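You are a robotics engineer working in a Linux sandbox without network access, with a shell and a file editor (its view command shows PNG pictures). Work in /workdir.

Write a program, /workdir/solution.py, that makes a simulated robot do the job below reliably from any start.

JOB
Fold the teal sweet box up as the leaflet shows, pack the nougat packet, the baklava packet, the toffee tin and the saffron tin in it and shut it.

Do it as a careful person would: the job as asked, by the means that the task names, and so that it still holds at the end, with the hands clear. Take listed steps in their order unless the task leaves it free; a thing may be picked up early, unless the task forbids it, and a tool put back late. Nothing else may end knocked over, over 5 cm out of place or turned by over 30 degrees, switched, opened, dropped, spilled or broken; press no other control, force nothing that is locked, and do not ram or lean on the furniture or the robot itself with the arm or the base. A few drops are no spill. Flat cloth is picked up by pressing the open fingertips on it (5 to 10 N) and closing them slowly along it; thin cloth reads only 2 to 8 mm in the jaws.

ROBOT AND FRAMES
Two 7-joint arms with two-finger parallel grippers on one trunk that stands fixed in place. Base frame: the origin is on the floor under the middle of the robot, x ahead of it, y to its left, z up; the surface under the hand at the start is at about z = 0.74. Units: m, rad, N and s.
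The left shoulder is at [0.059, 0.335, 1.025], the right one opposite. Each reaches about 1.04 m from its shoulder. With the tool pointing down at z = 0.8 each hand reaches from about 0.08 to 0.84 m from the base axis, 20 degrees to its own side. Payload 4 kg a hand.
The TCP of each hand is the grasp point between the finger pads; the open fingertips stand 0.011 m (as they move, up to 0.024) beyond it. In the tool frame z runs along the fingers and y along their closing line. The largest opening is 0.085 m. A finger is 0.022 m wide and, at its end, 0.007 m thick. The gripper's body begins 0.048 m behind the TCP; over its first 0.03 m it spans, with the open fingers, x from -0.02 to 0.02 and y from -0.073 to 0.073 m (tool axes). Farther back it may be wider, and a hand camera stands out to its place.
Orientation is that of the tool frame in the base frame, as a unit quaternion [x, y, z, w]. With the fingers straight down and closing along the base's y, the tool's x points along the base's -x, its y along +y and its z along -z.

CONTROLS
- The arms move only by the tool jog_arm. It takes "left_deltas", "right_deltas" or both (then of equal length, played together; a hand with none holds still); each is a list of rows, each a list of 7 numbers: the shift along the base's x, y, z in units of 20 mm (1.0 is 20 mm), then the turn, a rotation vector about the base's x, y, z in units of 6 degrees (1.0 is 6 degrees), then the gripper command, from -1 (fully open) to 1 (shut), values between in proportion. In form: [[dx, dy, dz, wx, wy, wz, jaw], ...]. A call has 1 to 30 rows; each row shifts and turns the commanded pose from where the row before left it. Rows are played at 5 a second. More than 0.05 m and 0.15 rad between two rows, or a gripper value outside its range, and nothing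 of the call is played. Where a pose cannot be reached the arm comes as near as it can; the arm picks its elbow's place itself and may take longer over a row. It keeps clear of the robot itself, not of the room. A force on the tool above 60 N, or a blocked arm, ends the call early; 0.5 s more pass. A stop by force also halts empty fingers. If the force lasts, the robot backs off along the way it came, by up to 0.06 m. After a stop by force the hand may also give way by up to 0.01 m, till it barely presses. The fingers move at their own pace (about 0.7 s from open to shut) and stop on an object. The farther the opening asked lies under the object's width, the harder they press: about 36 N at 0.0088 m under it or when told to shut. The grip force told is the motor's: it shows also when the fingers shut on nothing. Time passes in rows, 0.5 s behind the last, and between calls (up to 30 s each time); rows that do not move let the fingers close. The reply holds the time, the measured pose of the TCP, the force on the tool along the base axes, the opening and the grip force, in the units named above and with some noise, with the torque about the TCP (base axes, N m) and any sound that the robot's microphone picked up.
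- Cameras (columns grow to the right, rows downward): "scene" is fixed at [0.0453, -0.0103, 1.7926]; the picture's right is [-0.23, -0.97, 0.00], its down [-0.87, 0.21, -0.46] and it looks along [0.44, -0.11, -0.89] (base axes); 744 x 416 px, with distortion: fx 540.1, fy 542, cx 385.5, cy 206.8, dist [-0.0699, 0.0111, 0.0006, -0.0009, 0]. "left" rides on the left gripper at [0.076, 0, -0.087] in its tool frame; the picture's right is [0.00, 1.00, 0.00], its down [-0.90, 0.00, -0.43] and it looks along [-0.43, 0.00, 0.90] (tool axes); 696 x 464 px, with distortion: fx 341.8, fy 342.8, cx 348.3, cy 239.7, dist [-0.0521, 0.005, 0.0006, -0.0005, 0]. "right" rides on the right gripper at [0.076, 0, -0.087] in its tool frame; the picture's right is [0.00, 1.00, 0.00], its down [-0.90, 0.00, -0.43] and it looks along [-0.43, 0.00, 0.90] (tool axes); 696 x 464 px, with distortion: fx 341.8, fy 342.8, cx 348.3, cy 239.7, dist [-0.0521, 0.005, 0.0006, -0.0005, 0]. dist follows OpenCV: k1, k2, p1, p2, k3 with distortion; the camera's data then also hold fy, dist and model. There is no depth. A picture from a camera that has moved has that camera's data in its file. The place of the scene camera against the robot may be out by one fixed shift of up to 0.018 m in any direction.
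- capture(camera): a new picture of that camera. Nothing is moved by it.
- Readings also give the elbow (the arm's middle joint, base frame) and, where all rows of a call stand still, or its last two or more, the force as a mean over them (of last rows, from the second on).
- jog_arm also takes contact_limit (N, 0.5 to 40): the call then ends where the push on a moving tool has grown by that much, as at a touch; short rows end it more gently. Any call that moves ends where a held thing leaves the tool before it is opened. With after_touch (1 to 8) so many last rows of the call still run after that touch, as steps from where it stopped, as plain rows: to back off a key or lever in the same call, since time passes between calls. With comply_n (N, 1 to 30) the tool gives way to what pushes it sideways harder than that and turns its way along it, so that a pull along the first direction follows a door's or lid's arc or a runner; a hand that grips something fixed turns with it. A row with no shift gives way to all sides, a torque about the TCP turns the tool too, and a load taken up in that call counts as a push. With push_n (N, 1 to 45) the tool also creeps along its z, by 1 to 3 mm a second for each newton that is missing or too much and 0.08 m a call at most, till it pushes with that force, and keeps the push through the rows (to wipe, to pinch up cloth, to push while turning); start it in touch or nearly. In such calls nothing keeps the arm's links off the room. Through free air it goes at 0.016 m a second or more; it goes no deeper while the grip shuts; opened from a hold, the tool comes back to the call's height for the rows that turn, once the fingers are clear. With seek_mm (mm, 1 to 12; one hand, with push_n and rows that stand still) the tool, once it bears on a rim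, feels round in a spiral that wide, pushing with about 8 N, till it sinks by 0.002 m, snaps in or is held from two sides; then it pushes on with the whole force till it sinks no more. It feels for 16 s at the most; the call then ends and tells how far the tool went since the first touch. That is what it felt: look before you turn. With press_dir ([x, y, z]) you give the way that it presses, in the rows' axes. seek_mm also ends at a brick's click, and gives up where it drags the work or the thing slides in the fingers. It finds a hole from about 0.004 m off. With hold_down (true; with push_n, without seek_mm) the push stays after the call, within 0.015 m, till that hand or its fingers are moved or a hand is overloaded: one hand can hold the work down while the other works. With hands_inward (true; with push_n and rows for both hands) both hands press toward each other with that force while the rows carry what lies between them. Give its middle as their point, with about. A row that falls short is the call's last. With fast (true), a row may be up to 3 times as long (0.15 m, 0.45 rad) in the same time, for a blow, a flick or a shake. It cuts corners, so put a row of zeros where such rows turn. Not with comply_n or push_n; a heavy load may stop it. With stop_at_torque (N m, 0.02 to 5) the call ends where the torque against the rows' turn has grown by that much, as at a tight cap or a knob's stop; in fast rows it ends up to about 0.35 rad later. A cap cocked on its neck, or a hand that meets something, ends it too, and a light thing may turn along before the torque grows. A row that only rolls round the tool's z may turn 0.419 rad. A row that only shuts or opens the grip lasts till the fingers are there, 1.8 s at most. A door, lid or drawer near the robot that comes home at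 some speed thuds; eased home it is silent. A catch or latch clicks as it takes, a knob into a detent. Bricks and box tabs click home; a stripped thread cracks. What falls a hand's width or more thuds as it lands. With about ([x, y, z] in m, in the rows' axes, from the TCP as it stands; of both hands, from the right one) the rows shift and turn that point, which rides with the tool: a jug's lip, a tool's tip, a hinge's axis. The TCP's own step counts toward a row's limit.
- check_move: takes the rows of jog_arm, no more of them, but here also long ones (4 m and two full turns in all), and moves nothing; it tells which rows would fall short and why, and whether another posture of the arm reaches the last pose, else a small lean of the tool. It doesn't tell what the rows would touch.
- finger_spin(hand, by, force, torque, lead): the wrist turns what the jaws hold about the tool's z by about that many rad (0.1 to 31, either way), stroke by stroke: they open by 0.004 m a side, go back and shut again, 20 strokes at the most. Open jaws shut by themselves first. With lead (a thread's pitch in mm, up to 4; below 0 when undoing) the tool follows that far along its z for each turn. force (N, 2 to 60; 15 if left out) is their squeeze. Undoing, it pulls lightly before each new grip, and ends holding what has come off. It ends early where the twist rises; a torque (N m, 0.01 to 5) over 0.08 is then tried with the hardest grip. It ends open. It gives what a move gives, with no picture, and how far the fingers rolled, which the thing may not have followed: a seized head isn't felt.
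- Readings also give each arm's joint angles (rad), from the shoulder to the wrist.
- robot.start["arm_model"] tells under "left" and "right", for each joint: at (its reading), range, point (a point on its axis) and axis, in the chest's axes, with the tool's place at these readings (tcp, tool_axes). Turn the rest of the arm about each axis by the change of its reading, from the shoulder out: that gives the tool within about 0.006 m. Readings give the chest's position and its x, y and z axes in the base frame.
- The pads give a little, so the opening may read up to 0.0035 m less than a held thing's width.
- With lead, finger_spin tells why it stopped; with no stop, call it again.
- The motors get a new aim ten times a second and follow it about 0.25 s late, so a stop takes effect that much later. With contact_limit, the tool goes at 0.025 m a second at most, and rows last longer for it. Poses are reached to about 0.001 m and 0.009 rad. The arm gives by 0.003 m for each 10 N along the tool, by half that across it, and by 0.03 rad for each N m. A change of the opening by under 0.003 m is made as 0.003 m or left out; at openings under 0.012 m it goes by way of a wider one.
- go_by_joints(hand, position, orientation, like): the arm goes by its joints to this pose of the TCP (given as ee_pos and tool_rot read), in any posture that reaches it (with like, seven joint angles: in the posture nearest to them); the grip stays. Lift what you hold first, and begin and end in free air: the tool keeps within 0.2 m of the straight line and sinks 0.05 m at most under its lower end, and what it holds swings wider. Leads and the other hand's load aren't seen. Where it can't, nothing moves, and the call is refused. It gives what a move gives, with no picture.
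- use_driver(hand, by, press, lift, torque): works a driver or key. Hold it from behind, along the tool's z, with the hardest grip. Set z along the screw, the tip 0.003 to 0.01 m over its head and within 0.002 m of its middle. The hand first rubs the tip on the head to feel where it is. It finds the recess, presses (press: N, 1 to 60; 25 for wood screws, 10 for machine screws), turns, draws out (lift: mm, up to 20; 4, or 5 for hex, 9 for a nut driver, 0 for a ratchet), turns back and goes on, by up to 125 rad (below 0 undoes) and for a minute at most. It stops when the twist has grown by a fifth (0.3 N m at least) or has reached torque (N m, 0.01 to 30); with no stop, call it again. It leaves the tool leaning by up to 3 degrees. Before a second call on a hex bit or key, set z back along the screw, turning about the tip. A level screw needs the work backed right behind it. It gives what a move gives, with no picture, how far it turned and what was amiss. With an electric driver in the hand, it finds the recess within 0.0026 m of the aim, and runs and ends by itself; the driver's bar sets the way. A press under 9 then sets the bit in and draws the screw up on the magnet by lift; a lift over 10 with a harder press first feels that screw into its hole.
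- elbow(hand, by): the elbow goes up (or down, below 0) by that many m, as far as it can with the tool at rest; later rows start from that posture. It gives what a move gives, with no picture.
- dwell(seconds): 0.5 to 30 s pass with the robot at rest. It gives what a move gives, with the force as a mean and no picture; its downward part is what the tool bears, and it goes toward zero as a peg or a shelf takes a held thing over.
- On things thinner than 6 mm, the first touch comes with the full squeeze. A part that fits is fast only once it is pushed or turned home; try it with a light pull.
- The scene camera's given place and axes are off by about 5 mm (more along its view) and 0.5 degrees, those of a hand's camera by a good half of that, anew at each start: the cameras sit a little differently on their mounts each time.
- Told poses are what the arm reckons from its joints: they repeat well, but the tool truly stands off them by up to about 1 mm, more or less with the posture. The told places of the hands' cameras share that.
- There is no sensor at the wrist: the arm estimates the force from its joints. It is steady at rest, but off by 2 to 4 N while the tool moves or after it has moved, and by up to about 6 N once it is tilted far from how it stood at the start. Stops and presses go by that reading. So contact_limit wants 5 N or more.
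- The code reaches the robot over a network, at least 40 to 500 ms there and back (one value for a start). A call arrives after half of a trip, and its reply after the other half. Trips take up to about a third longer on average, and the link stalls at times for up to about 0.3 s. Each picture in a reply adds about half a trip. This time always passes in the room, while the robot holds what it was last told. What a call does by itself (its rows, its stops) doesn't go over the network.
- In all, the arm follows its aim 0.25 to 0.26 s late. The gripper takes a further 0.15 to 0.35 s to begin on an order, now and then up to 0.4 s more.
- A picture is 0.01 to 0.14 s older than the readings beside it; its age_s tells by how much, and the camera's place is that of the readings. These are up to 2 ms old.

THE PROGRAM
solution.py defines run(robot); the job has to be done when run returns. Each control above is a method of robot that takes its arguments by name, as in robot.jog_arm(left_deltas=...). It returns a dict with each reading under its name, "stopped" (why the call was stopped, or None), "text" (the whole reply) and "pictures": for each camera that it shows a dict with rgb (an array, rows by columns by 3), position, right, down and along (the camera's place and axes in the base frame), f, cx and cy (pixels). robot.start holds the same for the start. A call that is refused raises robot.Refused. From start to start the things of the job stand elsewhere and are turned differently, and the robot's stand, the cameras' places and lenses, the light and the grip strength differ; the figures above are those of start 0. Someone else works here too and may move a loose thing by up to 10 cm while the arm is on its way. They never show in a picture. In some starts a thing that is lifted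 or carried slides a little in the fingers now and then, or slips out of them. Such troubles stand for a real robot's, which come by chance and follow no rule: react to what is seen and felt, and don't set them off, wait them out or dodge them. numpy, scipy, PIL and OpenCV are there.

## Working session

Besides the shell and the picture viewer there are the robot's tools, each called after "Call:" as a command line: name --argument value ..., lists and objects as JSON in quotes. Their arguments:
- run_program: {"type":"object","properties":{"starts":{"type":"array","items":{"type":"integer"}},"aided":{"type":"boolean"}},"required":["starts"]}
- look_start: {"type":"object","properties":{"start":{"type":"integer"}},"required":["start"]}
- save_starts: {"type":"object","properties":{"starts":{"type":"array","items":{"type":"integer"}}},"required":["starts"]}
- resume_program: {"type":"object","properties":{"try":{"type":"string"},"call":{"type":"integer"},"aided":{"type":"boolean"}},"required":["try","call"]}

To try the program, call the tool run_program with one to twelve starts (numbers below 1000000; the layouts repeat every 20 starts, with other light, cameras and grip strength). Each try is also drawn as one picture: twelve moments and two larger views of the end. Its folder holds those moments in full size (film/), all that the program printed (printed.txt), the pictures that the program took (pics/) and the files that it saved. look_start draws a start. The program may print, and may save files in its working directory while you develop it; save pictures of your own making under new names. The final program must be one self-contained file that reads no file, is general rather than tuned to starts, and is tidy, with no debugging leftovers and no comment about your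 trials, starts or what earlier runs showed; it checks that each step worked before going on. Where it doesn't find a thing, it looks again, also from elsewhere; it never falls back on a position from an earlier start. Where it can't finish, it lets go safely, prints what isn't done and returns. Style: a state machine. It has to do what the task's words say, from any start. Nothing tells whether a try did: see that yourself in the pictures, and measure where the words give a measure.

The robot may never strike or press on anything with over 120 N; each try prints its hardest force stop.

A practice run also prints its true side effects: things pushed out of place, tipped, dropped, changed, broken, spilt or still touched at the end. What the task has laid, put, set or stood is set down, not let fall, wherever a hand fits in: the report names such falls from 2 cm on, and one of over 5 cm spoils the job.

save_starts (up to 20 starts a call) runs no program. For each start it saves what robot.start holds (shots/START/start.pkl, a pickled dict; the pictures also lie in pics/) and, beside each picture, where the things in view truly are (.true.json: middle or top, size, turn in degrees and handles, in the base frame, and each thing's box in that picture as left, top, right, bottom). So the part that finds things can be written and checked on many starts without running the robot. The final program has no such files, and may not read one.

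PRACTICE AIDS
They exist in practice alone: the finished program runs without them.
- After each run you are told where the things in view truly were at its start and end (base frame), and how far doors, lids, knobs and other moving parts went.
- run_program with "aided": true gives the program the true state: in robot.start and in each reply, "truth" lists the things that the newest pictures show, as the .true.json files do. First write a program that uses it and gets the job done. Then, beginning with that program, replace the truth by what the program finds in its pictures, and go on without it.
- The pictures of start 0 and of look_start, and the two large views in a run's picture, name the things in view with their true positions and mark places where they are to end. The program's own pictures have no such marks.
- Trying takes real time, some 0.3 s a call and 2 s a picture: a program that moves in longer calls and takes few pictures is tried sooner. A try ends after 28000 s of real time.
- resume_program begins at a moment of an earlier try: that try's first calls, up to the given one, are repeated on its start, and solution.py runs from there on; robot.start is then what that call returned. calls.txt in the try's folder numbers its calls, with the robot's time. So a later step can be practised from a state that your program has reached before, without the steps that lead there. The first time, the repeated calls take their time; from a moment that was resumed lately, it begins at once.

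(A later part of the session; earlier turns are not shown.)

Call:
run_program --starts '[41,42,47,48,51,52,58,59]' --aided true

```text
start 41: the program ran to its end; ended at 431 s after 276 calls; force stops 0; side effects: none; picture: runs/036_start41/film.png
truly, at the start (base frame, m): teal sweet box middle [0.609, -0.049, 0.745], turned 179.0 degrees; nougat packet middle [0.66, 0.301, 0.752], turned 169.0 degrees; teal sweet box inside top [0.609, -0.05, 0.747], turned 179.0 degrees; baklava packet middle [0.556, -0.463, 0.754], turned 33.0 degrees; toffee tin middle [0.442, 0.175, 0.754], turned -81.0 degrees; saffron tin middle [0.735, -0.407, 0.753], turned 77.0 degrees; teal sweet box lid flap middle [0.605, -0.381, 0.745], turned to 0.0 degrees (shut 90.0, open 0.0); teal sweet box lid middle [0.606, -0.275, 0.745], turned to 0.0 degrees (shut 90.0, open 0.0); teal sweet box right lid wing middle [0.496, -0.277, 0.745], turned to 0.0 degrees (shut 90.0, open 0.0); teal sweet box right front ear middle [0.49, 0.07, 0.745], turned to -0.0 degrees (shut 90.0, open 0.0); teal sweet box left lid wing middle [0.717, -0.279, 0.745], turned to 0.0 degrees (shut 90.0, open 0.0); teal sweet box right side middle [0.489, -0.047, 0.745], turned to 0.0 degrees (shut 90.0, open 0.0); teal sweet box wall top middle [0.611, 0.095, 0.745], turned to 0.0 degrees (shut 90.0, open 0.0); teal sweet box front wall middle [0.611, 0.067, 0.745], turned to -0.0 degrees (shut 90.0, open 0.0); teal sweet box inner wall middle [0.612, 0.121, 0.745], turned to 0.0 degrees (shut 90.0, open 0.0); teal sweet box back wall middle [0.608, -0.164, 0.745], turned to -0.0 degrees (shut 90.0, open 0.0)
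truly, at the end (base frame, m): teal sweet box middle [0.613, -0.048, 0.745], turned 179.0 degrees; teal sweet box inside top [0.613, -0.049, 0.747], turned 179.0 degrees; teal sweet box wall top middle [0.615, 0.041, 0.793], turned to 90.9 degrees (shut 90.0, open 0.0); teal sweet box front wall middle [0.615, 0.044, 0.77], turned to 89.4 degrees (shut 90.0, open 0.0); teal sweet box inner wall middle [0.615, 0.037, 0.77], turned to 88.2 degrees (shut 90.0, open 0.0); teal sweet box lid flap middle [0.615, 0.033, 0.771], turned to 86.1 degrees (shut 90.0, open 0.0); teal sweet box back wall middle [0.611, -0.14, 0.77], turned to 87.4 degrees (shut 90.0, open 0.0); teal sweet box left back ear middle [0.681, -0.138, 0.77], turned to 89.4 degrees (shut 90.0, open 0.0); teal sweet box lid middle [0.613, -0.055, 0.792], turned to 93.5 degrees (shut 90.0, open 0.0); grey work mat middle [0.609, -0.108, 0.742], turned -91.0 degrees; teal sweet box left side middle [0.71, -0.05, 0.77], turned to 89.4 degrees (shut 90.0, open 0.0); teal sweet box left lid wing middle [0.706, -0.054, 0.773], turned to 87.7 degrees (shut 90.0, open 0.0); teal sweet box right lid wing middle [0.52, -0.049, 0.773], turned to 87.7 degrees (shut 90.0, open 0.0); teal sweet box right side middle [0.516, -0.045, 0.77], turned to 89.4 degrees (shut 90.0, open 0.0); box leaflet middle [0.917, -0.073, 0.873], turned -93.0 degrees
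truly, parts that move: teal sweet box lid flap turns from 90 (shut) to 0 (open) degrees: 0 at the start, 0 to 99.8 on the way, 86.1 at the end; teal sweet box lid turns from 90 (shut) to 0 (open) degrees: 0 at the start, -2.8 to 93.5 on the way, 93.5 at the end; teal sweet box right lid wing turns from 90 (shut) to 0 (open) degrees: 0 at the start, 0 to 90.2 on the way, 87.7 at the end; teal sweet box right front ear turns from 90 (shut) to 0 (open) degrees: -0 at the start, -0 to 169.6 on the way, 89.6 at the end; teal sweet box left lid wing turns from 90 (shut) to 0 (open) degrees: 0 at the start, 0 to 87.7 on the way, 87.7 at the end; teal sweet box right side turns from 90 (shut) to 0 (open) degrees: 0 at the start, 0 to 91 on the way, 89.4 at the end; teal sweet box wall top turns from 90 (shut) to 0 (open) degrees: 0 at the start, 0 to 110.5 on the way, 90.9 at the end; teal sweet box front wall turns from 90 (shut) to 0 (open) degrees: -0 at the start, -0 to 90.5 on the way, 89.4 at the end

start 42: the program ran to its end; ended at 480 s after 350 calls; force stops 0; side effects: none; picture: runs/036_start42/film.png
truly, at the start (base frame, m): teal sweet box middle [0.506, 0.047, 0.745], turned -179.0 degrees; nougat packet middle [0.618, 0.393, 0.752], turned 2.0 degrees; teal sweet box inside top [0.506, 0.045, 0.747], turned -179.0 degrees; baklava packet middle [0.38, -0.351, 0.754], turned 83.0 degrees; toffee tin middle [0.375, 0.328, 0.753], turned -130.0 degrees; saffron tin middle [0.642, -0.373, 0.753], turned 72.0 degrees; teal sweet box inner wall middle [0.502, 0.217, 0.745], turned to 0.0 degrees (shut 90.0, open 0.0); teal sweet box wall top middle [0.503, 0.19, 0.745], turned to -0.0 degrees (shut 90.0, open 0.0); teal sweet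 box front wall middle [0.504, 0.162, 0.745], turned to -0.0 degrees (shut 90.0, open 0.0); teal sweet box right front ear middle [0.383, 0.162, 0.745], turned to -0.0 degrees (shut 90.0, open 0.0); teal sweet box right lid wing middle [0.4, -0.185, 0.745], turned to 0.0 degrees (shut 90.0, open 0.0); teal sweet box left front ear middle [0.624, 0.167, 0.745], turned to -0.0 degrees (shut 90.0, open 0.0); teal sweet box lid middle [0.511, -0.18, 0.745], turned to 0.0 degrees (shut 90.0, open 0.0); teal sweet box right back ear middle [0.388, -0.071, 0.745], turned to 0.0 degrees (shut 90.0, open 0.0); teal sweet box back wall middle [0.508, -0.069, 0.745], turned to -0.0 degrees (shut 90.0, open 0.0); grey work mat middle [0.507, -0.013, 0.742], turned -89.0 degrees
truly, at the end (base frame, m): teal sweet box middle [0.507, 0.047, 0.745], turned -179.0 degrees; nougat packet middle [0.542, 0.013, 0.757], turned 92.0 degrees; teal sweet box inside top [0.507, 0.045, 0.747], turned -179.0 degrees; baklava packet middle [0.38, -0.351, 0.754], turned 83.0 degrees; toffee tin middle [0.542, 0.092, 0.756], turned -100.0 degrees; saffron tin middle [0.642, -0.373, 0.753], turned 72.0 degrees; teal sweet box wall top middle [0.505, 0.135, 0.793], turned to 90.9 degrees (shut 90.0, open 0.0); teal sweet box inner wall middle [0.505, 0.132, 0.77], turned to 88.3 degrees (shut 90.0, open 0.0); teal sweet box front wall middle [0.505, 0.139, 0.77], turned to 89.4 degrees (shut 90.0, open 0.0); teal sweet box left side middle [0.603, 0.049, 0.77], turned to 89.2 degrees (shut 90.0, open 0.0); teal sweet box lid flap middle [0.512, -0.241, 0.875], turned to 46.0 degrees (shut 90.0, open 0.0); teal sweet box right front ear middle [0.437, 0.134, 0.77], turned to 89.6 degrees (shut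 90.0, open 0.0); teal sweet box left back ear middle [0.578, -0.041, 0.77], turned to 89.0 degrees (shut 90.0, open 0.0); teal sweet box right side middle [0.41, 0.045, 0.77], turned to 89.2 degrees (shut 90.0, open 0.0); grey work mat middle [0.507, -0.013, 0.742], turned -89.0 degrees; teal sweet box right back ear middle [0.438, -0.043, 0.77], turned to 89.2 degrees (shut 90.0, open 0.0)
truly, parts that move: teal sweet box inner wall turns from 90 (shut) to 0 (open) degrees: 0 at the start, 0 to 108.8 on the way, 88.3 at the end; teal sweet box wall top turns from 90 (shut) to 0 (open) degrees: -0 at the start, -0 to 116.2 on the way, 90.9 at the end; teal sweet box front wall turns from 90 (shut) to 0 (open) degrees: -0 at the start, -0 to 90.6 on the way, 89.4 at the end; teal sweet box right front ear turns from 90 (shut) to 0 (open) degrees: -0 at the start, -0 to 171.8 on the way, 89.6 at the end; teal sweet box right lid wing turns from 90 (shut) to 0 (open) degrees: 0 at the start, 0 to 90.3 on the way, 86.9 at the end; teal sweet box left front ear turns from 90 (shut) to 0 (open) degrees: -0 at the start, -0 to 163 on the way, 89.6 at the end; teal sweet box lid turns from 90 (shut) to 0 (open) degrees: 0 at the start, -1 to 10.4 on the way, -0.4 at the end; teal sweet box right back ear turns from 90 (shut) to 0 (open) degrees: 0 at the start, 0 to 172 on the way, 89.2 at the end

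start 47: the program ran to its end; ended at 470 s after 276 calls; force stops 0; side effects: none; picture: runs/036_start47/film.png
truly, at the start (base frame, m): teal sweet box middle [0.656, 0.044, 0.745], turned 179.0 degrees; nougat packet middle [0.564, 0.391, 0.753], turned -37.0 degrees; teal sweet box inside top [0.656, 0.042, 0.747], turned 179.0 degrees; baklava packet middle [0.486, -0.383, 0.754], turned 114.0 degrees; toffee tin middle [0.724, 0.28, 0.753], turned -132.0 degrees; saffron tin middle [0.571, -0.39, 0.753], turned -74.0 degrees; teal sweet box right lid wing middle [0.543, -0.184, 0.745], turned to 0.0 degrees (shut 90.0, open 0.0); teal sweet box right front ear middle [0.537, 0.163, 0.745], turned to -0.0 degrees (shut 90.0, open 0.0); teal sweet box right back ear middle [0.535, -0.07, 0.745], turned to 0.0 degrees (shut 90.0, open 0.0); teal sweet box right side middle [0.536, 0.045, 0.745], turned to 0.0 degrees (shut 90.0, open 0.0); teal sweet box lid middle [0.654, -0.182, 0.745], turned to 0.0 degrees (shut 90.0, open 0.0); teal sweet box wall top middle [0.658, 0.187, 0.745], turned to -0.0 degrees (shut 90.0, open 0.0); teal sweet box front wall middle [0.658, 0.16, 0.745], turned to -0.0 degrees (shut 90.0, open 0.0); teal sweet box inner wall middle [0.658, 0.214, 0.745], turned to 0.0 degrees (shut 90.0, open 0.0); teal sweet box lid flap middle [0.653, -0.288, 0.745], turned to 0.0 degrees (shut 90.0, open 0.0); teal sweet box back wall middle [0.655, -0.072, 0.745], turned to -0.0 degrees (shut 90.0, open 0.0)
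truly, at the end (base frame, m): teal sweet box middle [0.656, 0.047, 0.745], turned 179.0 degrees; teal sweet box inside top [0.656, 0.045, 0.747], turned 179.0 degrees; teal sweet box wall top middle [0.657, 0.136, 0.794], turned to 90.0 degrees (shut 90.0, open 0.0); teal sweet box front wall middle [0.657, 0.139, 0.77], turned to 89.4 degrees (shut 90.0, open 0.0); teal sweet box inner wall middle [0.657, 0.132, 0.77], turned to 89.2 degrees (shut 90.0, open 0.0); teal sweet box lid flap middle [0.657, 0.127, 0.771], turned to 86.2 degrees (shut 90.0, open 0.0); teal sweet box back wall middle [0.655, -0.046, 0.77], turned to 87.4 degrees (shut 90.0, open 0.0); teal sweet box left back ear middle [0.724, -0.042, 0.77], turned to 89.4 degrees (shut 90.0, open 0.0); teal sweet box lid middle [0.656, 0.04, 0.792], turned to 93.5 degrees (shut 90.0, open 0.0); grey work mat middle [0.656, -0.016, 0.742], turned -91.0 degrees; teal sweet box left side middle [0.753, 0.046, 0.77], turned to 89.3 degrees (shut 90.0, open 0.0); teal sweet box left lid wing middle [0.749, 0.042, 0.773], turned to 87.7 degrees (shut 90.0, open 0.0); teal sweet box right lid wing middle [0.563, 0.044, 0.773], turned to 87.7 degrees (shut 90.0, open 0.0); teal sweet box right side middle [0.559, 0.048, 0.77], turned to 89.3 degrees (shut 90.0, open 0.0); box leaflet middle [0.963, -0.033, 0.873], turned -91.0 degrees
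truly, parts that move: teal sweet box right lid wing turns from 90 (shut) to 0 (open) degrees: 0 at the start, 0 to 90 on the way, 87.7 at the end; teal sweet box right front ear turns from 90 (shut) to 0 (open) degrees: -0 at the start, -0 to 169.2 on the way, 89.6 at the end; teal sweet box right back ear turns from 90 (shut) to 0 (open) degrees: 0 at the start, 0 to 172 on the way, 89.4 at the end; teal sweet box right side turns from 90 (shut) to 0 (open) degrees: 0 at the start, 0 to 90 on the way, 89.3 at the end; teal sweet box lid turns from 90 (shut) to 0 (open) degrees: 0 at the start, -1.7 to 93.5 on the way, 93.5 at the end; teal sweet box wall top turns from 90 (shut) to 0 (open) degrees: -0 at the start, -0 to 105.6 on the way, 90 at the end; teal sweet box front wall turns from 90 (shut) to 0 (open) degrees: -0 at the start, -0 to 90.5 on the way, 89.4 at the end; teal sweet box inner wall turns from 90 (shut) to 0 (open) degrees: 0 at the start, 0 to 110 on the way, 89.2 at the end

start 48: the program ran to its end; ended at 459 s after 278 calls; force stops 0; side effects: none; picture: runs/036_start48/film.png
truly, at the start (base frame, m): teal sweet box middle [0.565, -0.034, 0.745], turned -180.0 degrees; nougat packet middle [0.457, 0.372, 0.75], turned -128.0 degrees; teal sweet box inside top [0.565, -0.035, 0.747], turned -180.0 degrees; baklava packet middle [0.681, -0.492, 0.753], turned -10.0 degrees; toffee tin middle [0.676, 0.264, 0.753], turned -12.0 degrees; saffron tin middle [0.577, -0.496, 0.752], turned 167.0 degrees; teal sweet box inner wall middle [0.564, 0.136, 0.745], turned to 0.0 degrees (shut 90.0, open 0.0); teal sweet box wall top middle [0.564, 0.11, 0.745], turned to -0.0 degrees (shut 90.0, open 0.0); teal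 sweet box front wall middle [0.564, 0.082, 0.745], turned to -0.0 degrees (shut 90.0, open 0.0); teal sweet box lid flap middle [0.566, -0.366, 0.745], turned to 0.0 degrees (shut 90.0, open 0.0); teal sweet box right front ear middle [0.444, 0.083, 0.745], turned to -0.0 degrees (shut 90.0, open 0.0); teal sweet box lid middle [0.566, -0.26, 0.745], turned to 0.0 degrees (shut 90.0, open 0.0); teal sweet box right lid wing middle [0.455, -0.263, 0.745], turned to 0.0 degrees (shut 90.0, open 0.0); teal sweet box left front ear middle [0.685, 0.084, 0.745], turned to -0.0 degrees (shut 90.0, open 0.0); teal sweet box left lid wing middle [0.676, -0.263, 0.745], turned to 0.0 degrees (shut 90.0, open 0.0); teal sweet box right side middle [0.444, -0.034, 0.745], turned to 0.0 degrees (shut 90.0, open 0.0)
truly, at the end (base frame, m): teal sweet box middle [0.567, -0.034, 0.745], turned -180.0 degrees; teal sweet box inside top [0.567, -0.036, 0.747], turned -180.0 degrees; teal sweet box wall top middle [0.566, 0.054, 0.794], turned to 89.1 degrees (shut 90.0, open 0.0); teal sweet box front wall middle [0.566, 0.058, 0.77], turned to 89.4 degrees (shut 90.0, open 0.0); teal sweet box inner wall middle [0.566, 0.05, 0.77], turned to 90.0 degrees (shut 90.0, open 0.0); teal sweet box lid flap middle [0.566, 0.046, 0.77], turned to 85.8 degrees (shut 90.0, open 0.0); teal sweet box back wall middle [0.567, -0.127, 0.77], turned to 87.4 degrees (shut 90.0, open 0.0); teal sweet box left back ear middle [0.637, -0.122, 0.77], turned to 89.5 degrees (shut 90.0, open 0.0); teal sweet box lid middle [0.567, -0.041, 0.792], turned to 93.8 degrees (shut 90.0, open 0.0); teal sweet box left side middle [0.663, -0.034, 0.77], turned to 89.4 degrees (shut 90.0, open 0.0); teal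 sweet box left lid wing middle [0.659, -0.038, 0.773], turned to 87.8 degrees (shut 90.0, open 0.0); grey work mat middle [0.565, -0.094, 0.742], turned -90.0 degrees; teal sweet box right lid wing middle [0.474, -0.039, 0.773], turned to 87.8 degrees (shut 90.0, open 0.0); teal sweet box right side middle [0.47, -0.035, 0.77], turned to 89.4 degrees (shut 90.0, open 0.0); box leaflet middle [0.863, -0.064, 0.873], turned -93.0 degrees
truly, parts that move: teal sweet box inner wall turns from 90 (shut) to 0 (open) degrees: 0 at the start, 0 to 119.3 on the way, 90 at the end; teal sweet box wall top turns from 90 (shut) to 0 (open) degrees: -0 at the start, -0 to 90.4 on the way, 89.1 at the end; teal sweet box front wall turns from 90 (shut) to 0 (open) degrees: -0 at the start, -0 to 91.3 on the way, 89.4 at the end; teal sweet box lid flap turns from 90 (shut) to 0 (open) degrees: 0 at the start, 0 to 100.3 on the way, 85.8 at the end; teal sweet box right front ear turns from 90 (shut) to 0 (open) degrees: -0 at the start, -0 to 169.3 on the way, 89.6 at the end; teal sweet box lid turns from 90 (shut) to 0 (open) degrees: 0 at the start, -1 to 93.8 on the way, 93.8 at the end; teal sweet box right lid wing turns from 90 (shut) to 0 (open) degrees: 0 at the start, 0 to 90.2 on the way, 87.8 at the end; teal sweet box left front ear turns from 90 (shut) to 0 (open) degrees: -0 at the start, -0 to 171.1 on the way, 89.6 at the end

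start 51: the program ran to its end; ended at 471 s after 309 calls; force stops 0; side effects: none; picture: runs/036_start51/film.png
truly, at the start (base frame, m): teal sweet box middle [0.561, 0.018, 0.745], turned 179.0 degrees; nougat packet middle [0.39, 0.239, 0.754], turned 97.0 degrees; teal sweet box inside top [0.561, 0.017, 0.747], turned 179.0 degrees; baklava packet middle [0.397, -0.344, 0.754], turned -140.0 degrees; toffee tin middle [0.631, 0.359, 0.752], turned 131.0 degrees; saffron tin middle [0.579, -0.454, 0.752], turned 153.0 degrees; teal sweet box inner wall middle [0.563, 0.188, 0.745], turned to 0.0 degrees (shut 90.0, open 0.0); teal sweet box wall top middle [0.563, 0.161, 0.745], turned to -0.0 degrees (shut 90.0, open 0.0); teal sweet box right front ear middle [0.442, 0.137, 0.745], turned to -0.0 degrees (shut 90.0, open 0.0); teal sweet box front wall middle [0.562, 0.134, 0.745], turned to -0.0 degrees (shut 90.0, open 0.0); teal sweet box right lid wing middle [0.447, -0.21, 0.745], turned to 0.0 degrees (shut 90.0, open 0.0); teal sweet box lid middle [0.558, -0.208, 0.745], turned to 0.0 degrees (shut 90.0, open 0.0); teal sweet box left front ear middle [0.683, 0.134, 0.745], turned to -0.0 degrees (shut 90.0, open 0.0); teal sweet box right side middle [0.44, 0.02, 0.745], turned to 0.0 degrees (shut 90.0, open 0.0); teal sweet box lid flap middle [0.556, -0.314, 0.745], turned to 0.0 degrees (shut 90.0, open 0.0); teal sweet box back wall middle [0.559, -0.098, 0.745], turned to -0.0 degrees (shut 90.0, open 0.0)
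truly, at the end (base frame, m): teal sweet box middle [0.562, 0.02, 0.745], turned 180.0 degrees; teal sweet box inside top [0.562, 0.018, 0.747], turned 180.0 degrees; teal sweet box wall top middle [0.562, 0.108, 0.794], turned to 87.2 degrees (shut 90.0, open 0.0); teal sweet box front wall middle [0.562, 0.112, 0.77], turned to 89.4 degrees (shut 90.0, open 0.0); teal sweet box inner wall middle [0.562, 0.104, 0.77], turned to 91.9 degrees (shut 90.0, open 0.0); teal sweet box lid flap middle [0.562, 0.1, 0.77], turned to 86.3 degrees (shut 90.0, open 0.0); teal sweet box back wall middle [0.561, -0.073, 0.77], turned to 87.7 degrees (shut 90.0, open 0.0); teal sweet box left back ear middle [0.631, -0.069, 0.77], turned to 89.9 degrees (shut 90.0, open 0.0); teal sweet box lid middle [0.562, 0.013, 0.792], turned to 93.5 degrees (shut 90.0, open 0.0); grey work mat middle [0.56, -0.042, 0.742], turned -91.0 degrees; teal sweet box left side middle [0.658, 0.019, 0.77], turned to 89.4 degrees (shut 90.0, open 0.0); teal sweet box left lid wing middle [0.654, 0.015, 0.773], turned to 87.8 degrees (shut 90.0, open 0.0); teal sweet box right lid wing middle [0.469, 0.016, 0.773], turned to 87.8 degrees (shut 90.0, open 0.0); teal sweet box right side middle [0.465, 0.021, 0.77], turned to 89.4 degrees (shut 90.0, open 0.0); box leaflet middle [0.87, -0.026, 0.873], turned -91.0 degrees
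truly, parts that move: teal sweet box inner wall turns from 90 (shut) to 0 (open) degrees: 0 at the start, 0 to 111.1 on the way, 91.9 at the end; teal sweet box wall top turns from 90 (shut) to 0 (open) degrees: -0 at the start, -0 to 87.3 on the way, 87.2 at the end; teal sweet box right front ear turns from 90 (shut) to 0 (open) degrees: -0 at the start, -0 to 170.8 on the way, 89.6 at the end; teal sweet box front wall turns from 90 (shut) to 0 (open) degrees: -0 at the start, -0 to 91.3 on the way, 89.4 at the end; teal sweet box right lid wing turns from 90 (shut) to 0 (open) degrees: 0 at the start, 0 to 89.8 on the way, 87.8 at the end; teal sweet box lid turns from 90 (shut) to 0 (open) degrees: 0 at the start, -2.3 to 93.5 on the way, 93.5 at the end; teal sweet box left front ear turns from 90 (shut) to 0 (open) degrees: -0 at the start, -0 to 163.8 on the way, 89.6 at the end; teal sweet box right side turns from 90 (shut) to 0 (open) degrees: 0 at the start, 0 to 89.8 on the way, 89.4 at the end

start 52: the program ran to its end; ended at 426 s after 276 calls; force stops 0; side effects: none; picture: runs/036_start52/film.png
truly, at the start (base frame, m): teal sweet box middle [0.604, -0.018, 0.745], turned 179.0 degrees; nougat packet middle [0.676, 0.24, 0.754], turned -173.0 degrees; teal sweet box inside top [0.604, -0.02, 0.747], turned 179.0 degrees; baklava packet middle [0.442, -0.459, 0.754], turned 76.0 degrees; toffee tin middle [0.686, 0.327, 0.752], turned 65.0 degrees; saffron tin middle [0.727, -0.403, 0.753], turned -64.0 degrees; teal sweet box right front ear middle [0.485, 0.101, 0.745], turned to -0.0 degrees (shut 90.0, open 0.0); teal sweet box inner wall middle [0.606, 0.152, 0.745], turned to 0.0 degrees (shut 90.0, open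 0.0); teal sweet box wall top middle [0.606, 0.125, 0.745], turned to -0.0 degrees (shut 90.0, open 0.0); teal sweet box front wall middle [0.605, 0.097, 0.745], turned to -0.0 degrees (shut 90.0, open 0.0); teal sweet box right lid wing middle [0.489, -0.246, 0.745], turned to 0.0 degrees (shut 90.0, open 0.0); teal sweet box right back ear middle [0.481, -0.132, 0.745], turned to 0.0 degrees (shut 90.0, open 0.0); teal sweet box right side middle [0.483, -0.016, 0.745], turned to 0.0 degrees (shut 90.0, open 0.0); teal sweet box lid middle [0.6, -0.245, 0.745], turned to 0.0 degrees (shut 90.0, open 0.0); teal sweet box back wall middle [0.602, -0.134, 0.745], turned to -0.0 degrees (shut 90.0, open 0.0); teal sweet box left front ear middle [0.726, 0.097, 0.745], turned to -0.0 degrees (shut 90.0, open 0.0)
truly, at the end (base frame, m): teal sweet box middle [0.611, -0.015, 0.745], turned 180.0 degrees; teal sweet box inside top [0.611, -0.016, 0.747], turned 180.0 degrees; teal sweet box wall top middle [0.611, 0.074, 0.794], turned to 89.5 degrees (shut 90.0, open 0.0); teal sweet box front wall middle [0.611, 0.077, 0.77], turned to 89.4 degrees (shut 90.0, open 0.0); teal sweet box inner wall middle [0.611, 0.07, 0.77], turned to 89.7 degrees (shut 90.0, open 0.0); teal sweet box lid flap middle [0.611, 0.066, 0.771], turned to 86.1 degrees (shut 90.0, open 0.0); teal sweet box back wall middle [0.61, -0.107, 0.77], turned to 87.4 degrees (shut 90.0, open 0.0); teal sweet box left back ear middle [0.68, -0.103, 0.77], turned to 89.5 degrees (shut 90.0, open 0.0); teal sweet box lid middle [0.611, -0.022, 0.792], turned to 93.6 degrees (shut 90.0, open 0.0); grey work mat middle [0.603, -0.078, 0.742], turned -91.0 degrees; teal sweet box left side middle [0.707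, -0.015, 0.77], turned to 89.3 degrees (shut 90.0, open 0.0); teal sweet box left lid wing middle [0.703, -0.019, 0.773], turned to 87.7 degrees (shut 90.0, open 0.0); teal sweet box right lid wing middle [0.518, -0.019, 0.773], turned to 87.7 degrees (shut 90.0, open 0.0); teal sweet box right side middle [0.514, -0.014, 0.77], turned to 89.4 degrees (shut 90.0, open 0.0); box leaflet middle [0.923, -0.082, 0.873], turned -94.0 degrees
truly, parts that move: teal sweet box right front ear turns from 90 (shut) to 0 (open) degrees: -0 at the start, -0.1 to 166.9 on the way, 89.6 at the end; teal sweet box inner wall turns from 90 (shut) to 0 (open) degrees: 0 at the start, 0 to 109.7 on the way, 89.7 at the end; teal sweet box wall top turns from 90 (shut) to 0 (open) degrees: -0 at the start, -0 to 94.2 on the way, 89.5 at the end; teal sweet box front wall turns from 90 (shut) to 0 (open) degrees: -0 at the start, -0 to 91 on the way, 89.4 at the end; teal sweet box right lid wing turns from 90 (shut) to 0 (open) degrees: 0 at the start, 0 to 90.4 on the way, 87.7 at the end; teal sweet box right back ear turns from 90 (shut) to 0 (open) degrees: 0 at the start, -0.1 to 172 on the way, 89.3 at the end; teal sweet box right side turns from 90 (shut) to 0 (open) degrees: 0 at the start, 0 to 89.8 on the way, 89.4 at the end; teal sweet box lid turns from 90 (shut) to 0 (open) degrees: 0 at the start, -1 to 93.6 on the way, 93.6 at the end

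start 58: the program ran to its end; ended at 267 s after 179 calls; force stops 1, the hardest at 60 N; side effects: none; picture: runs/036_start58/film.png
truly, at the start (base frame, m): teal sweet box middle [0.506, 0.13, 0.745], turned -179.0 degrees; nougat packet middle [0.478, 0.475, 0.753], turned 166.0 degrees; teal sweet box inside top [0.506, 0.128, 0.747], turned -179.0 degrees; baklava packet middle [0.348, -0.307, 0.754], turned 57.0 degrees; toffee tin middle [0.415, 0.368, 0.753], turned 25.0 degrees; saffron tin middle [0.621, -0.381, 0.749], turned 81.0 degrees; teal sweet box lid middle [0.509, -0.096, 0.745], turned to 0.0 degrees (shut 90.0, open 0.0); teal sweet box lid flap middle [0.511, -0.202, 0.745], turned to 0.0 degrees (shut 90.0, open 0.0); teal sweet box left lid wing middle [0.62, -0.098, 0.745], turned to 0.0 degrees (shut 90.0, open 0.0); teal sweet box right lid wing middle [0.399, -0.101, 0.745], turned to 0.0 degrees (shut 90.0, open 0.0); teal sweet box back wall middle [0.508, 0.014, 0.745], turned to -0.0 degrees (shut 90.0, open 0.0); teal sweet box left back ear middle [0.628, 0.017, 0.745], turned to 0.0 degrees (shut 90.0, open 0.0); teal sweet box wall top middle [0.504, 0.273, 0.745], turned to -0.0 degrees (shut 90.0, open 0.0); teal sweet box front wall middle [0.504, 0.246, 0.745], turned to -0.0 degrees (shut 90.0, open 0.0); teal sweet box inner wall middle [0.504, 0.3, 0.745], turned to 0.0 degrees (shut 90.0, open 0.0); teal sweet box right back ear middle [0.387, 0.013, 0.745], turned to 0.0 degrees (shut 90.0, open 0.0)
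truly, at the end (base frame, m): teal sweet box middle [0.47, 0.254, 0.745], turned 125.0 degrees; nougat packet middle [0.478, 0.475, 0.753], turned 166.0 degrees; teal sweet box inside top [0.468, 0.253, 0.747], turned 125.0 degrees; baklava packet middle [0.348, -0.307, 0.754], turned 57.0 degrees; toffee tin middle [0.413, 0.374, 0.753], turned 27.0 degrees; teal sweet box inner wall middle [0.563, 0.318, 0.812], turned to 41.5 degrees (shut 90.0, open 0.0); teal sweet box left back ear middle [0.441, 0.093, 0.759], turned to 0.0 degrees (shut 90.0, open 0.0); grey work mat middle [0.507, 0.07, 0.742], turned -89.0 degrees; teal sweet box left front ear middle [0.601, 0.222, 0.783], turned to 86.6 degrees (shut 90.0, open 0.0); teal sweet box left side middle [0.536, 0.158, 0.759], turned to 33.8 degrees (shut 90.0, open 0.0); teal sweet box front wall middle [0.557, 0.314, 0.765], turned to 52.2 degrees (shut 90.0, open 0.0); teal sweet box right front ear middle [0.499, 0.37, 0.779], turned to 87.2 degrees (shut 90.0, open 0.0); teal sweet box back wall middle [0.374, 0.188, 0.746], turned to 0.0 degrees (shut 90.0, open 0.0); teal sweet box left lid wing middle [0.343, 0.033, 0.746], turned to 0.1 degrees (shut 90.0, open 0.0); teal sweet box right side middle [0.41, 0.341, 0.768], turned to 67.0 degrees (shut 90.0, open 0.0); teal sweet box lid middle [0.283, 0.126, 0.745], turned to -0.1 degrees (shut 90.0, open 0.0)
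truly, parts that move: teal sweet box lid turns from 90 (shut) to 0 (open) degrees: 0 at the start, -0.1 to 0 on the way, -0.1 at the end; teal sweet box lid flap turns from 90 (shut) to 0 (open) degrees: 0 at the start, 0 to 0 on the way, 0 at the end; teal sweet box left lid wing turns from 90 (shut) to 0 (open) degrees: 0 at the start, 0 to 0.1 on the way, 0.1 at the end; teal sweet box right lid wing turns from 90 (shut) to 0 (open) degrees: 0 at the start, 0 to 0 on the way, 0 at the end; teal sweet box back wall turns from 90 (shut) to 0 (open) degrees: -0 at the start, -0 to 0.1 on the way, 0 at the end; teal sweet box left back ear turns from 90 (shut) to 0 (open) degrees: 0 at the start, 0 to 0 on the way, 0 at the end; teal sweet box wall top turns from 90 (shut) to 0 (open) degrees: -0 at the start, -0 to 43.2 on the way, 19.6 at the end; teal sweet box front wall turns from 90 (shut) to 0 (open) degrees: -0 at the start, -0 to 91.4 on the way, 52.2 at the end

start 59: the program ran to its end; ended at 484 s after 278 calls; force stops 0; side effects: none; picture: runs/036_start59/film.png
truly, at the start (base frame, m): teal sweet box middle [0.559, -0.014, 0.745], turned -179.0 degrees; nougat packet middle [0.409, 0.192, 0.754], turned 167.0 degrees; teal sweet box inside top [0.559, -0.016, 0.747], turned -179.0 degrees; baklava packet middle [0.658, -0.493, 0.752], turned -65.0 degrees; toffee tin middle [0.439, 0.324, 0.752], turned 132.0 degrees; saffron tin middle [0.482, -0.533, 0.749], turned -57.0 degrees; teal sweet box inner wall middle [0.556, 0.156, 0.745], turned to 0.0 degrees (shut 90.0, open 0.0); teal sweet box wall top middle [0.557, 0.129, 0.745], turned to -0.0 degrees (shut 90.0, open 0.0); teal sweet box front wall middle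 [0.557, 0.102, 0.745], turned to -0.0 degrees (shut 90.0, open 0.0); teal sweet box right front ear middle [0.437, 0.101, 0.745], turned to -0.0 degrees (shut 90.0, open 0.0); teal sweet box left front ear middle [0.678, 0.106, 0.745], turned to -0.0 degrees (shut 90.0, open 0.0); teal sweet box right side middle [0.439, -0.016, 0.745], turned to 0.0 degrees (shut 90.0, open 0.0); teal sweet box right lid wing middle [0.453, -0.245, 0.745], turned to 0.0 degrees (shut 90.0, open 0.0); teal sweet box left side middle [0.68, -0.012, 0.745], turned to 0.0 degrees (shut 90.0, open 0.0); grey work mat middle [0.56, -0.074, 0.742], turned -89.0 degrees; teal sweet box lid flap middle [0.565, -0.346, 0.745], turned to 0.0 degrees (shut 90.0, open 0.0)
truly, at the end (base frame, m): teal sweet box middle [0.561, -0.016, 0.745], turned -179.0 degrees; teal sweet box inside top [0.561, -0.018, 0.747], turned -179.0 degrees; teal sweet box wall top middle [0.559, 0.072, 0.793], turned to 90.6 degrees (shut 90.0, open 0.0); teal sweet box front wall middle [0.559, 0.075, 0.77], turned to 89.4 degrees (shut 90.0, open 0.0); teal sweet box inner wall middle [0.559, 0.068, 0.77], turned to 88.6 degrees (shut 90.0, open 0.0); teal sweet box lid flap middle [0.559, 0.064, 0.772], turned to 86.3 degrees (shut 90.0, open 0.0); teal sweet box back wall middle [0.562, -0.109, 0.77], turned to 87.4 degrees (shut 90.0, open 0.0); teal sweet box left back ear middle [0.632, -0.104, 0.77], turned to 89.4 degrees (shut 90.0, open 0.0); teal sweet box lid middle [0.561, -0.024, 0.792], turned to 93.4 degrees (shut 90.0, open 0.0); teal sweet box left lid wing middle [0.653, -0.019, 0.774], turned to 87.7 degrees (shut 90.0, open 0.0); teal sweet box left side middle [0.657, -0.015, 0.77], turned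 to 89.3 degrees (shut 90.0, open 0.0); grey work mat middle [0.561, -0.074, 0.742], turned -89.0 degrees; teal sweet box right lid wing middle [0.468, -0.022, 0.774], turned to 87.7 degrees (shut 90.0, open 0.0); teal sweet box right side middle [0.464, -0.018, 0.77], turned to 89.3 degrees (shut 90.0, open 0.0); box leaflet middle [0.876, -0.107, 0.873], turned -93.0 degrees
truly, parts that move: teal sweet box inner wall turns from 90 (shut) to 0 (open) degrees: 0 at the start, 0 to 122.2 on the way, 88.6 at the end; teal sweet box wall top turns from 90 (shut) to 0 (open) degrees: -0 at the start, -0 to 91.8 on the way, 90.6 at the end; teal sweet box front wall turns from 90 (shut) to 0 (open) degrees: -0 at the start, -0 to 91.8 on the way, 89.4 at the end; teal sweet box right front ear turns from 90 (shut) to 0 (open) degrees: -0 at the start, -0 to 169.7 on the way, 89.6 at the end; teal sweet box left front ear turns from 90 (shut) to 0 (open) degrees: -0 at the start, -0 to 172 on the way, 89.6 at the end; teal sweet box right side turns from 90 (shut) to 0 (open) degrees: 0 at the start, 0 to 89.6 on the way, 89.3 at the end; teal sweet box right lid wing turns from 90 (shut) to 0 (open) degrees: 0 at the start, 0 to 90.2 on the way, 87.7 at the end; teal sweet box left side turns from 90 (shut) to 0 (open) degrees: 0 at the start, 0 to 89.7 on the way, 89.3 at the end
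```

```bash
cd /workdir/dev; python3 sm.py 036
```

```text
## 036_start41
    lock 93 NOTE heard: click, click
    pack 185 HELD nou seen -0.8,0.8,-2.0 f0.38 true -0.3,0.1,3.2 t10
    pack 204 HELD tof seen 0.8,-0.8,2.0 f0.46 true -0.1,-1.7,2.7 t9
    pack 207 STOP stopped in row 2 (left hand): the force on the tool changed by as much as was asked; the commanded pose now li
    pack 224 HELD bak seen -1.5,2.2,-2.0 f0.37 true -0.3,-0.4,2.2 t0
    pack LOOK 246 ok=True q[129, 142] cpu0.19 at 614,-47,744,-1 err -0.2,3.4,0.2,-0.2
    pack 244 HELD saf seen -0.8,1.5,2.0 f0.42 true 0.0,-0.7,2.7 t1
    press_home 272 The box is folded, packed and shut.
    END ns=89 Fs=88 Ffe=90 nfe=91 fw=90 wt=90 iw=89 nbe=89 Fbe=89 nw=88 Fw=88 fl=86 l=94 bw=87
## 036_start42
    lock 102 NOTE heard: click, click
    FIND 185 nou False e-185,-569,37 f0.20 m0.06 e-30,-415,82 f0.28 m0.05 e-211,-284,46 f0.25 m0.05 e2,1,1 f0.39 m0.10 true 118,343,8 y1.0 t7
    pack 198 HELD nou seen -1.5,-2.2,-2.0 f0.33 true 1.0,-0.9,0.8 t6
    FIND 204 nou False e0,0,-1 f0.62 m0.10 true 34,-32,13 y91.0 t0
    pack 203 Setback in packing the sweets: the nougat packet isn't seen in the box
    pack 221 HELD nou seen -0.8,-2.2,0.0 f0.34 true 0.4,-1.3,1.8 t0
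    pack 240 HELD tof seen -0.8,-1.5,-2.0 f0.46 true -0.5,0.3,2.3 t0
    FIND 246 tof False e-18,5,0 f0.17 m0.05 e0,0,0 f0.62 m0.10 true 36,45,12 y-100.0 t0
    pack 245 Setback in packing the sweets: the toffee tin isn't seen in the box
    FIND 256 tof False e-11,4,0 f0.17 m0.08 e0,0,0 f0.62 m0.10 true 37,43,12 y-100.0 t0
    pack 255 Setback in packing the sweets: the toffee tin isn't where it was seen
    FIND 264 tof False e-2,-1,0 f0.44 m0.40 e-2,-2,0 f0.43 m0.10 true 37,43,12 y-100.0 t0
    FIND 268 tof False e1,3,0 f0.41 m0.46 e1,3,0 f0.41 m0.10 true 37,43,12 y-100.0 t0
    FIND 272 tof False e-1,0,0 f0.51 m0.20 e0,0,0 f0.51 m0.10 true 36,44,12 y-100.0 t0
    FIND 276 tof False e-2,-1,0 f0.39 m0.36 e-2,-1,0 f0.39 m0.10 true 37,43,12 y-100.0 t0
    pack 273 Setback in packing the sweets: the toffee tin isn't seen
    FIND 286 tof False e-29,7,0 f0.16 m0.07 e0,0,0 f0.62 m0.10 true 37,43,12 y-100.0 t0
    pack 285 Setback in packing the sweets: the toffee tin isn't where it was seen
    FIND 294 tof False e-1,-1,0 f0.43 m0.32 e-2,-1,0 f0.43 m0.10 true 37,43,12 y-100.0 t0
    FIND 298 tof False e1,3,0 f0.41 m0.47 e1,3,0 f0.41 m0.10 true 37,43,12 y-100.0 t0
    FIND 302 tof False e-1,0,0 f0.51 m0.19 e0,0,0 f0.51 m0.10 true 36,44,12 y-100.0 t0
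    FIND 306 tof False e-1,-1,0 f0.40 m0.39 e-1,-1,0 f0.40 m0.10 true 37,43,12 y-100.0 t0
    pack 303 Setback in packing the sweets: the toffee tin isn't seen
    FIND 316 tof False e-17,5,0 f0.16 m0.08 e0,0,0 f0.61 m0.10 true 37,43,12 y-100.0 t0
    pack 315 Setback in packing the sweets: the toffee tin isn't where it was seen
    FIND 324 tof False e-1,-1,0 f0.42 m0.30 e-1,-2,0 f0.42 m0.10 true 37,44,12 y-100.0 t0
    FIND 328 tof False e2,2,0 f0.42 m0.46 e1,2,0 f0.42 m0.10 true 37,43,12 y-100.0 t0
    FIND 332 tof False e-1,0,0 f0.50 m0.19 e-1,1,0 f0.50 m0.10 true 36,44,12 y-100.0 t0
    FIND 336 tof False e-2,-1,0 f0.40 m0.37 e-2,-2,0 f0.40 m0.10 true 37,43,12 y-100.0 t0
    pack 333 Setback in packing the sweets: the toffee tin isn't seen
    FIND 346 tof False e-17,5,0 f0.19 m0.08 e0,0,0 f0.62 m0.10 true 37,43,12 y-100.0 t0
    pack 345 Setback in packing the sweets: the toffee tin isn't where it was seen
    pack 347 Not done: packing the sweets, closing the lid and tucking its flap in, pressing the lid home
    END ns=88 Fs=88 Ffe=90 nfe=91 wt=90 iw=89 fw=90 nbe=89 Fbe=89 nw=87 Fw=86 fl=46 l=0 bw=30
## 036_start47
    lock 95 NOTE heard: click, click
    pack 185 HELD nou seen 0.0,0.8,-2.0 f0.38 true 0.1,3.9,1.5 t6
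    pack 188 STOP stopped in row 2 (left hand): the force on the tool changed by as much as was asked; the commanded pose now li
    pack 204 HELD tof seen 0.0,-0.8,0.0 f0.45 true -0.1,1.0,2.0 t0
    pack 207 STOP stopped in row 2 (left hand): the force on the tool changed by as much as was asked; the commanded pose now li
    pack 224 HELD bak seen -2.2,1.5,-2.0 f0.41 true 0.2,0.2,1.5 t0
    pack 244 HELD saf seen -0.8,0.8,0.0 f0.48 true 0.1,-2.0,3.0 t2
    press_home 272 The box is folded, packed and shut.
    END ns=88 Fs=88 Ffe=90 nfe=90 fw=90 wt=90 iw=89 nbe=90 Fbe=89 nw=88 Fw=88 fl=86 l=93 bw=88
## 036_start48
    far_side LOOK 33 ok=True q[143, 241, 143, 241] cpu0.85 at 568,-33,744,0 err 4.0,-0.5,0.3,-0.5 Fs:66/60
    lock 97 NOTE heard: click, click
    pack 187 HELD nou seen 0.0,-0.8,-2.0 f0.38 true -0.7,-1.8,-1.9 t0
    pack 190 STOP stopped in row 2 (left hand): the force on the tool changed by as much as was asked; the commanded pose now li
    pack 206 HELD tof seen 2.2,-3.0,-2.0 f0.46 true 0.7,-1.2,2.6 t0
    pack 226 HELD bak seen -0.8,2.2,-2.0 f0.43 true 0.3,1.4,0.1 t5
    pack 246 HELD saf seen 0.0,0.0,0.0 f0.46 true 0.5,0.3,1.6 t6
    press_home 274 The box is folded, packed and shut.
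    END ns=88 Fs=88 Ffe=91 nfe=91 wt=89 iw=91 fw=89 nbe=90 Fbe=90 nw=88 Fw=87 fl=86 l=94 bw=88
## 036_start51
    lock 95 NOTE heard: click, click
    pack 185 HELD nou seen -0.8,-0.8,-2.0 f0.37 true 0.0,-0.5,1.8 t6
    pack 204 HELD tof seen 1.5,-1.5,-2.0 f0.46 true 0.3,-0.6,1.3 t6
    pack 224 HELD bak seen -0.8,2.2,-2.0 f0.37 true -0.1,0.8,1.8 t0
    pack 241 STOP stopped in row 2 (right hand): the held thing left the tool
    pack 242 Setback in packing the sweets: stopped in row 2 (right hand): the held thing left the tool
    pack 258 NOTE heard: thud
    pack 258 STOP stopped in row 7 (right hand): the held thing left the tool
    pack 259 Setback in packing the sweets: stopped in row 7 (right hand): the held thing left the tool
    pack 277 HELD saf seen -0.8,-0.8,0.0 f0.42 true -0.5,-0.9,-1.7 t0
    pack 280 STOP stopped in row 2 (right hand): the force on the tool changed by as much as was asked; the commanded pose now l
    press_home 305 The box is folded, packed and shut.
    END ns=89 Fs=88 Ffe=90 nfe=91 wt=86 iw=93 fw=89 nbe=89 Fbe=89 nw=87 Fw=88 fl=86 l=93 bw=88
## 036_start52
    lock 95 NOTE heard: click, click
    back_ears LOOK 104 ok=True q[171, 302, 171, 302] cpu0.83 at 610,-16,743,0 err 1.5,3.3,-0.4,0.2
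    back_ears LOOK 110 ok=True q[155, 275, 155, 275] cpu0.71 at 610,-15,743,0 err 1.3,3.7,-0.4,0.3 nbe:90/89
    back_ears LOOK 114 ok=True q[197, 334, 197, 334] cpu0.50 at 610,-16,743,0 err 1.1,3.3,-0.4,0.3
    back_ears LOOK 120 ok=True q[167, 293, 167, 293] cpu0.93 at 611,-15,743,0 err 1.7,3.7,-0.4,0.1 Fbe:90/90
    far_wing LOOK 134 ok=True q[146, 225] cpu0.14 at 611,-16,743,0 err 2.2,3.4,-0.4,-0.5
    lift_lid LOOK 160 ok=True q[171, 354, 171, 354] cpu0.73 at 611,-17,743,0 err 1.3,3.5,-0.4,-0.3
    lift_lid LOOK 166 ok=True q[164, 324, 164, 324] cpu1.28 at 612,-16,743,0 err 2.0,4.1,-0.4,-0.3 bw:14/-0 l:0/-1
    back_wall LOOK 172 ok=True q[228, 431, 252, 464] cpu1.22 at 612,-16,743,0 err 1.4,4.5,-0.4,0.3 bw:30/-0 l:1/-0
    pack LOOK 187 ok=True q[114, 208, 114, 208] cpu0.69 at 610,-16,743,1 err -0.9,4.4,-0.4,0.9
    pack 185 HELD nou seen -1.5,1.5,-2.0 f0.37 true -0.2,-0.3,3.8 t4
    pack LOOK 206 ok=True q[152, 303, 152, 303] cpu0.47 at 611,-16,743,1 err -0.2,3.7,-0.4,0.7
    pack 204 HELD tof seen -0.8,-0.8,0.0 f0.48 true -0.1,-3.2,2.3 t6
    pack LOOK 226 ok=True q[135, 200] cpu0.20 at 613,-17,743,0 err 1.8,3.3,-0.4,0.0
    pack 224 HELD bak seen 2.2,0.8,0.0 f0.40 true 0.8,0.7,3.8 t0
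    pack LOOK 246 ok=True q[108, 153] cpu0.15 at 613,-16,743,0 err 1.8,4.0,-0.4,0.2
    pack 244 HELD saf seen 2.2,1.5,2.0 f0.44 true 0.7,1.7,3.3 t0
    tuck LOOK 254 ok=True q[242, 450, 242, 450] cpu0.84 at 611,-16,743,1 err 0.5,4.4,-0.4,0.5
    press_home 272 The box is folded, packed and shut.
    END ns=88 Fs=88 Ffe=90 nfe=91 fw=89 wt=89 iw=90 nbe=89 Fbe=90 nw=88 Fw=88 fl=86 l=94 bw=87
## 036_start58
    near_side 11 STOP stopped in row 3 (left hand): the force on the tool passed its limit at 60 N (the readings are from after the
    near_side 15 Setback in folding the near side up: stopped in row 3 (left hand): the force on the tool passed its limit at 60 N (the readings are from aft
    front_ears LOOK 48 ok=True q[299, 327] cpu0.17 at 506,129,744,1 err 0.8,-1.6,0.2,0.0 Ffe:66/86
    front_ears 45 Setback in folding the front ears in: the far front ear didn't stay folded
    front_ears LOOK 52 ok=True q[397, 434] cpu0.16 at 506,130,744,1 err 0.4,-1.5,0.2,0.0 Ffe:66/86
    roll_over 101 Setback in rolling the front wall over the ears: the fingers missed the side wall
    roll_over 119 Setback in rolling the front wall over the ears: the fingers missed the side wall
    roll_over 136 STOP stopped in row 7 (right hand): the held thing left the tool
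    roll_over 138 Setback in rolling the front wall over the ears: the fingers missed the side wall
    roll_over 155 STOP stopped in row 6 (right hand): the held thing left the tool
    roll_over 157 Setback in rolling the front wall over the ears: the fingers missed the side wall
    roll_over 175 Setback in rolling the front wall over the ears: the fingers missed the side wall
    roll_over 176 Not done: rolling the front wall over the ears, locking the inner wall, folding the back ears in, folding the near wing, folding the far win
    END ns=79 Fs=34 Ffe=87 nfe=87 wt=20 iw=42 fw=52
## 036_start59
    far_side LOOK 27 ok=True q[157, 182] cpu0.10 at 561,-17,744,1 err 1.5,-3.3,0.1,0.2
    far_side LOOK 33 ok=True q[181, 210] cpu0.18 at 562,-17,744,1 err 2.4,-3.3,0.1,0.1 Fs:63/61
    lock 97 NOTE heard: click, click
    pack 187 HELD nou seen 2.2,0.0,-2.0 f0.38 true 1.6,-0.6,3.3 t0
    pack 206 HELD tof seen 3.0,-0.8,0.0 f0.39 true 1.8,-1.4,1.8 t7
    pack 226 HELD bak seen 0.8,0.8,2.0 f0.37 true -0.8,1.3,1.3 t3
    pack 229 STOP stopped in row 2 (right hand): the force on the tool changed by as much as was asked; the commanded pose now l
    pack 246 HELD saf seen -2.2,0.0,0.0 f0.47 true -2.0,0.3,-2.2 t0
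    pack 249 STOP stopped in row 2 (right hand): the force on the tool changed by as much as was asked; the commanded pose now l
    press_home 274 The box is folded, packed and shut.
    END ns=89 Fs=90 Ffe=90 nfe=90 wt=92 iw=89 fw=89 nbe=90 Fbe=90 nw=88 Fw=88 fl=86 l=93 bw=88
```

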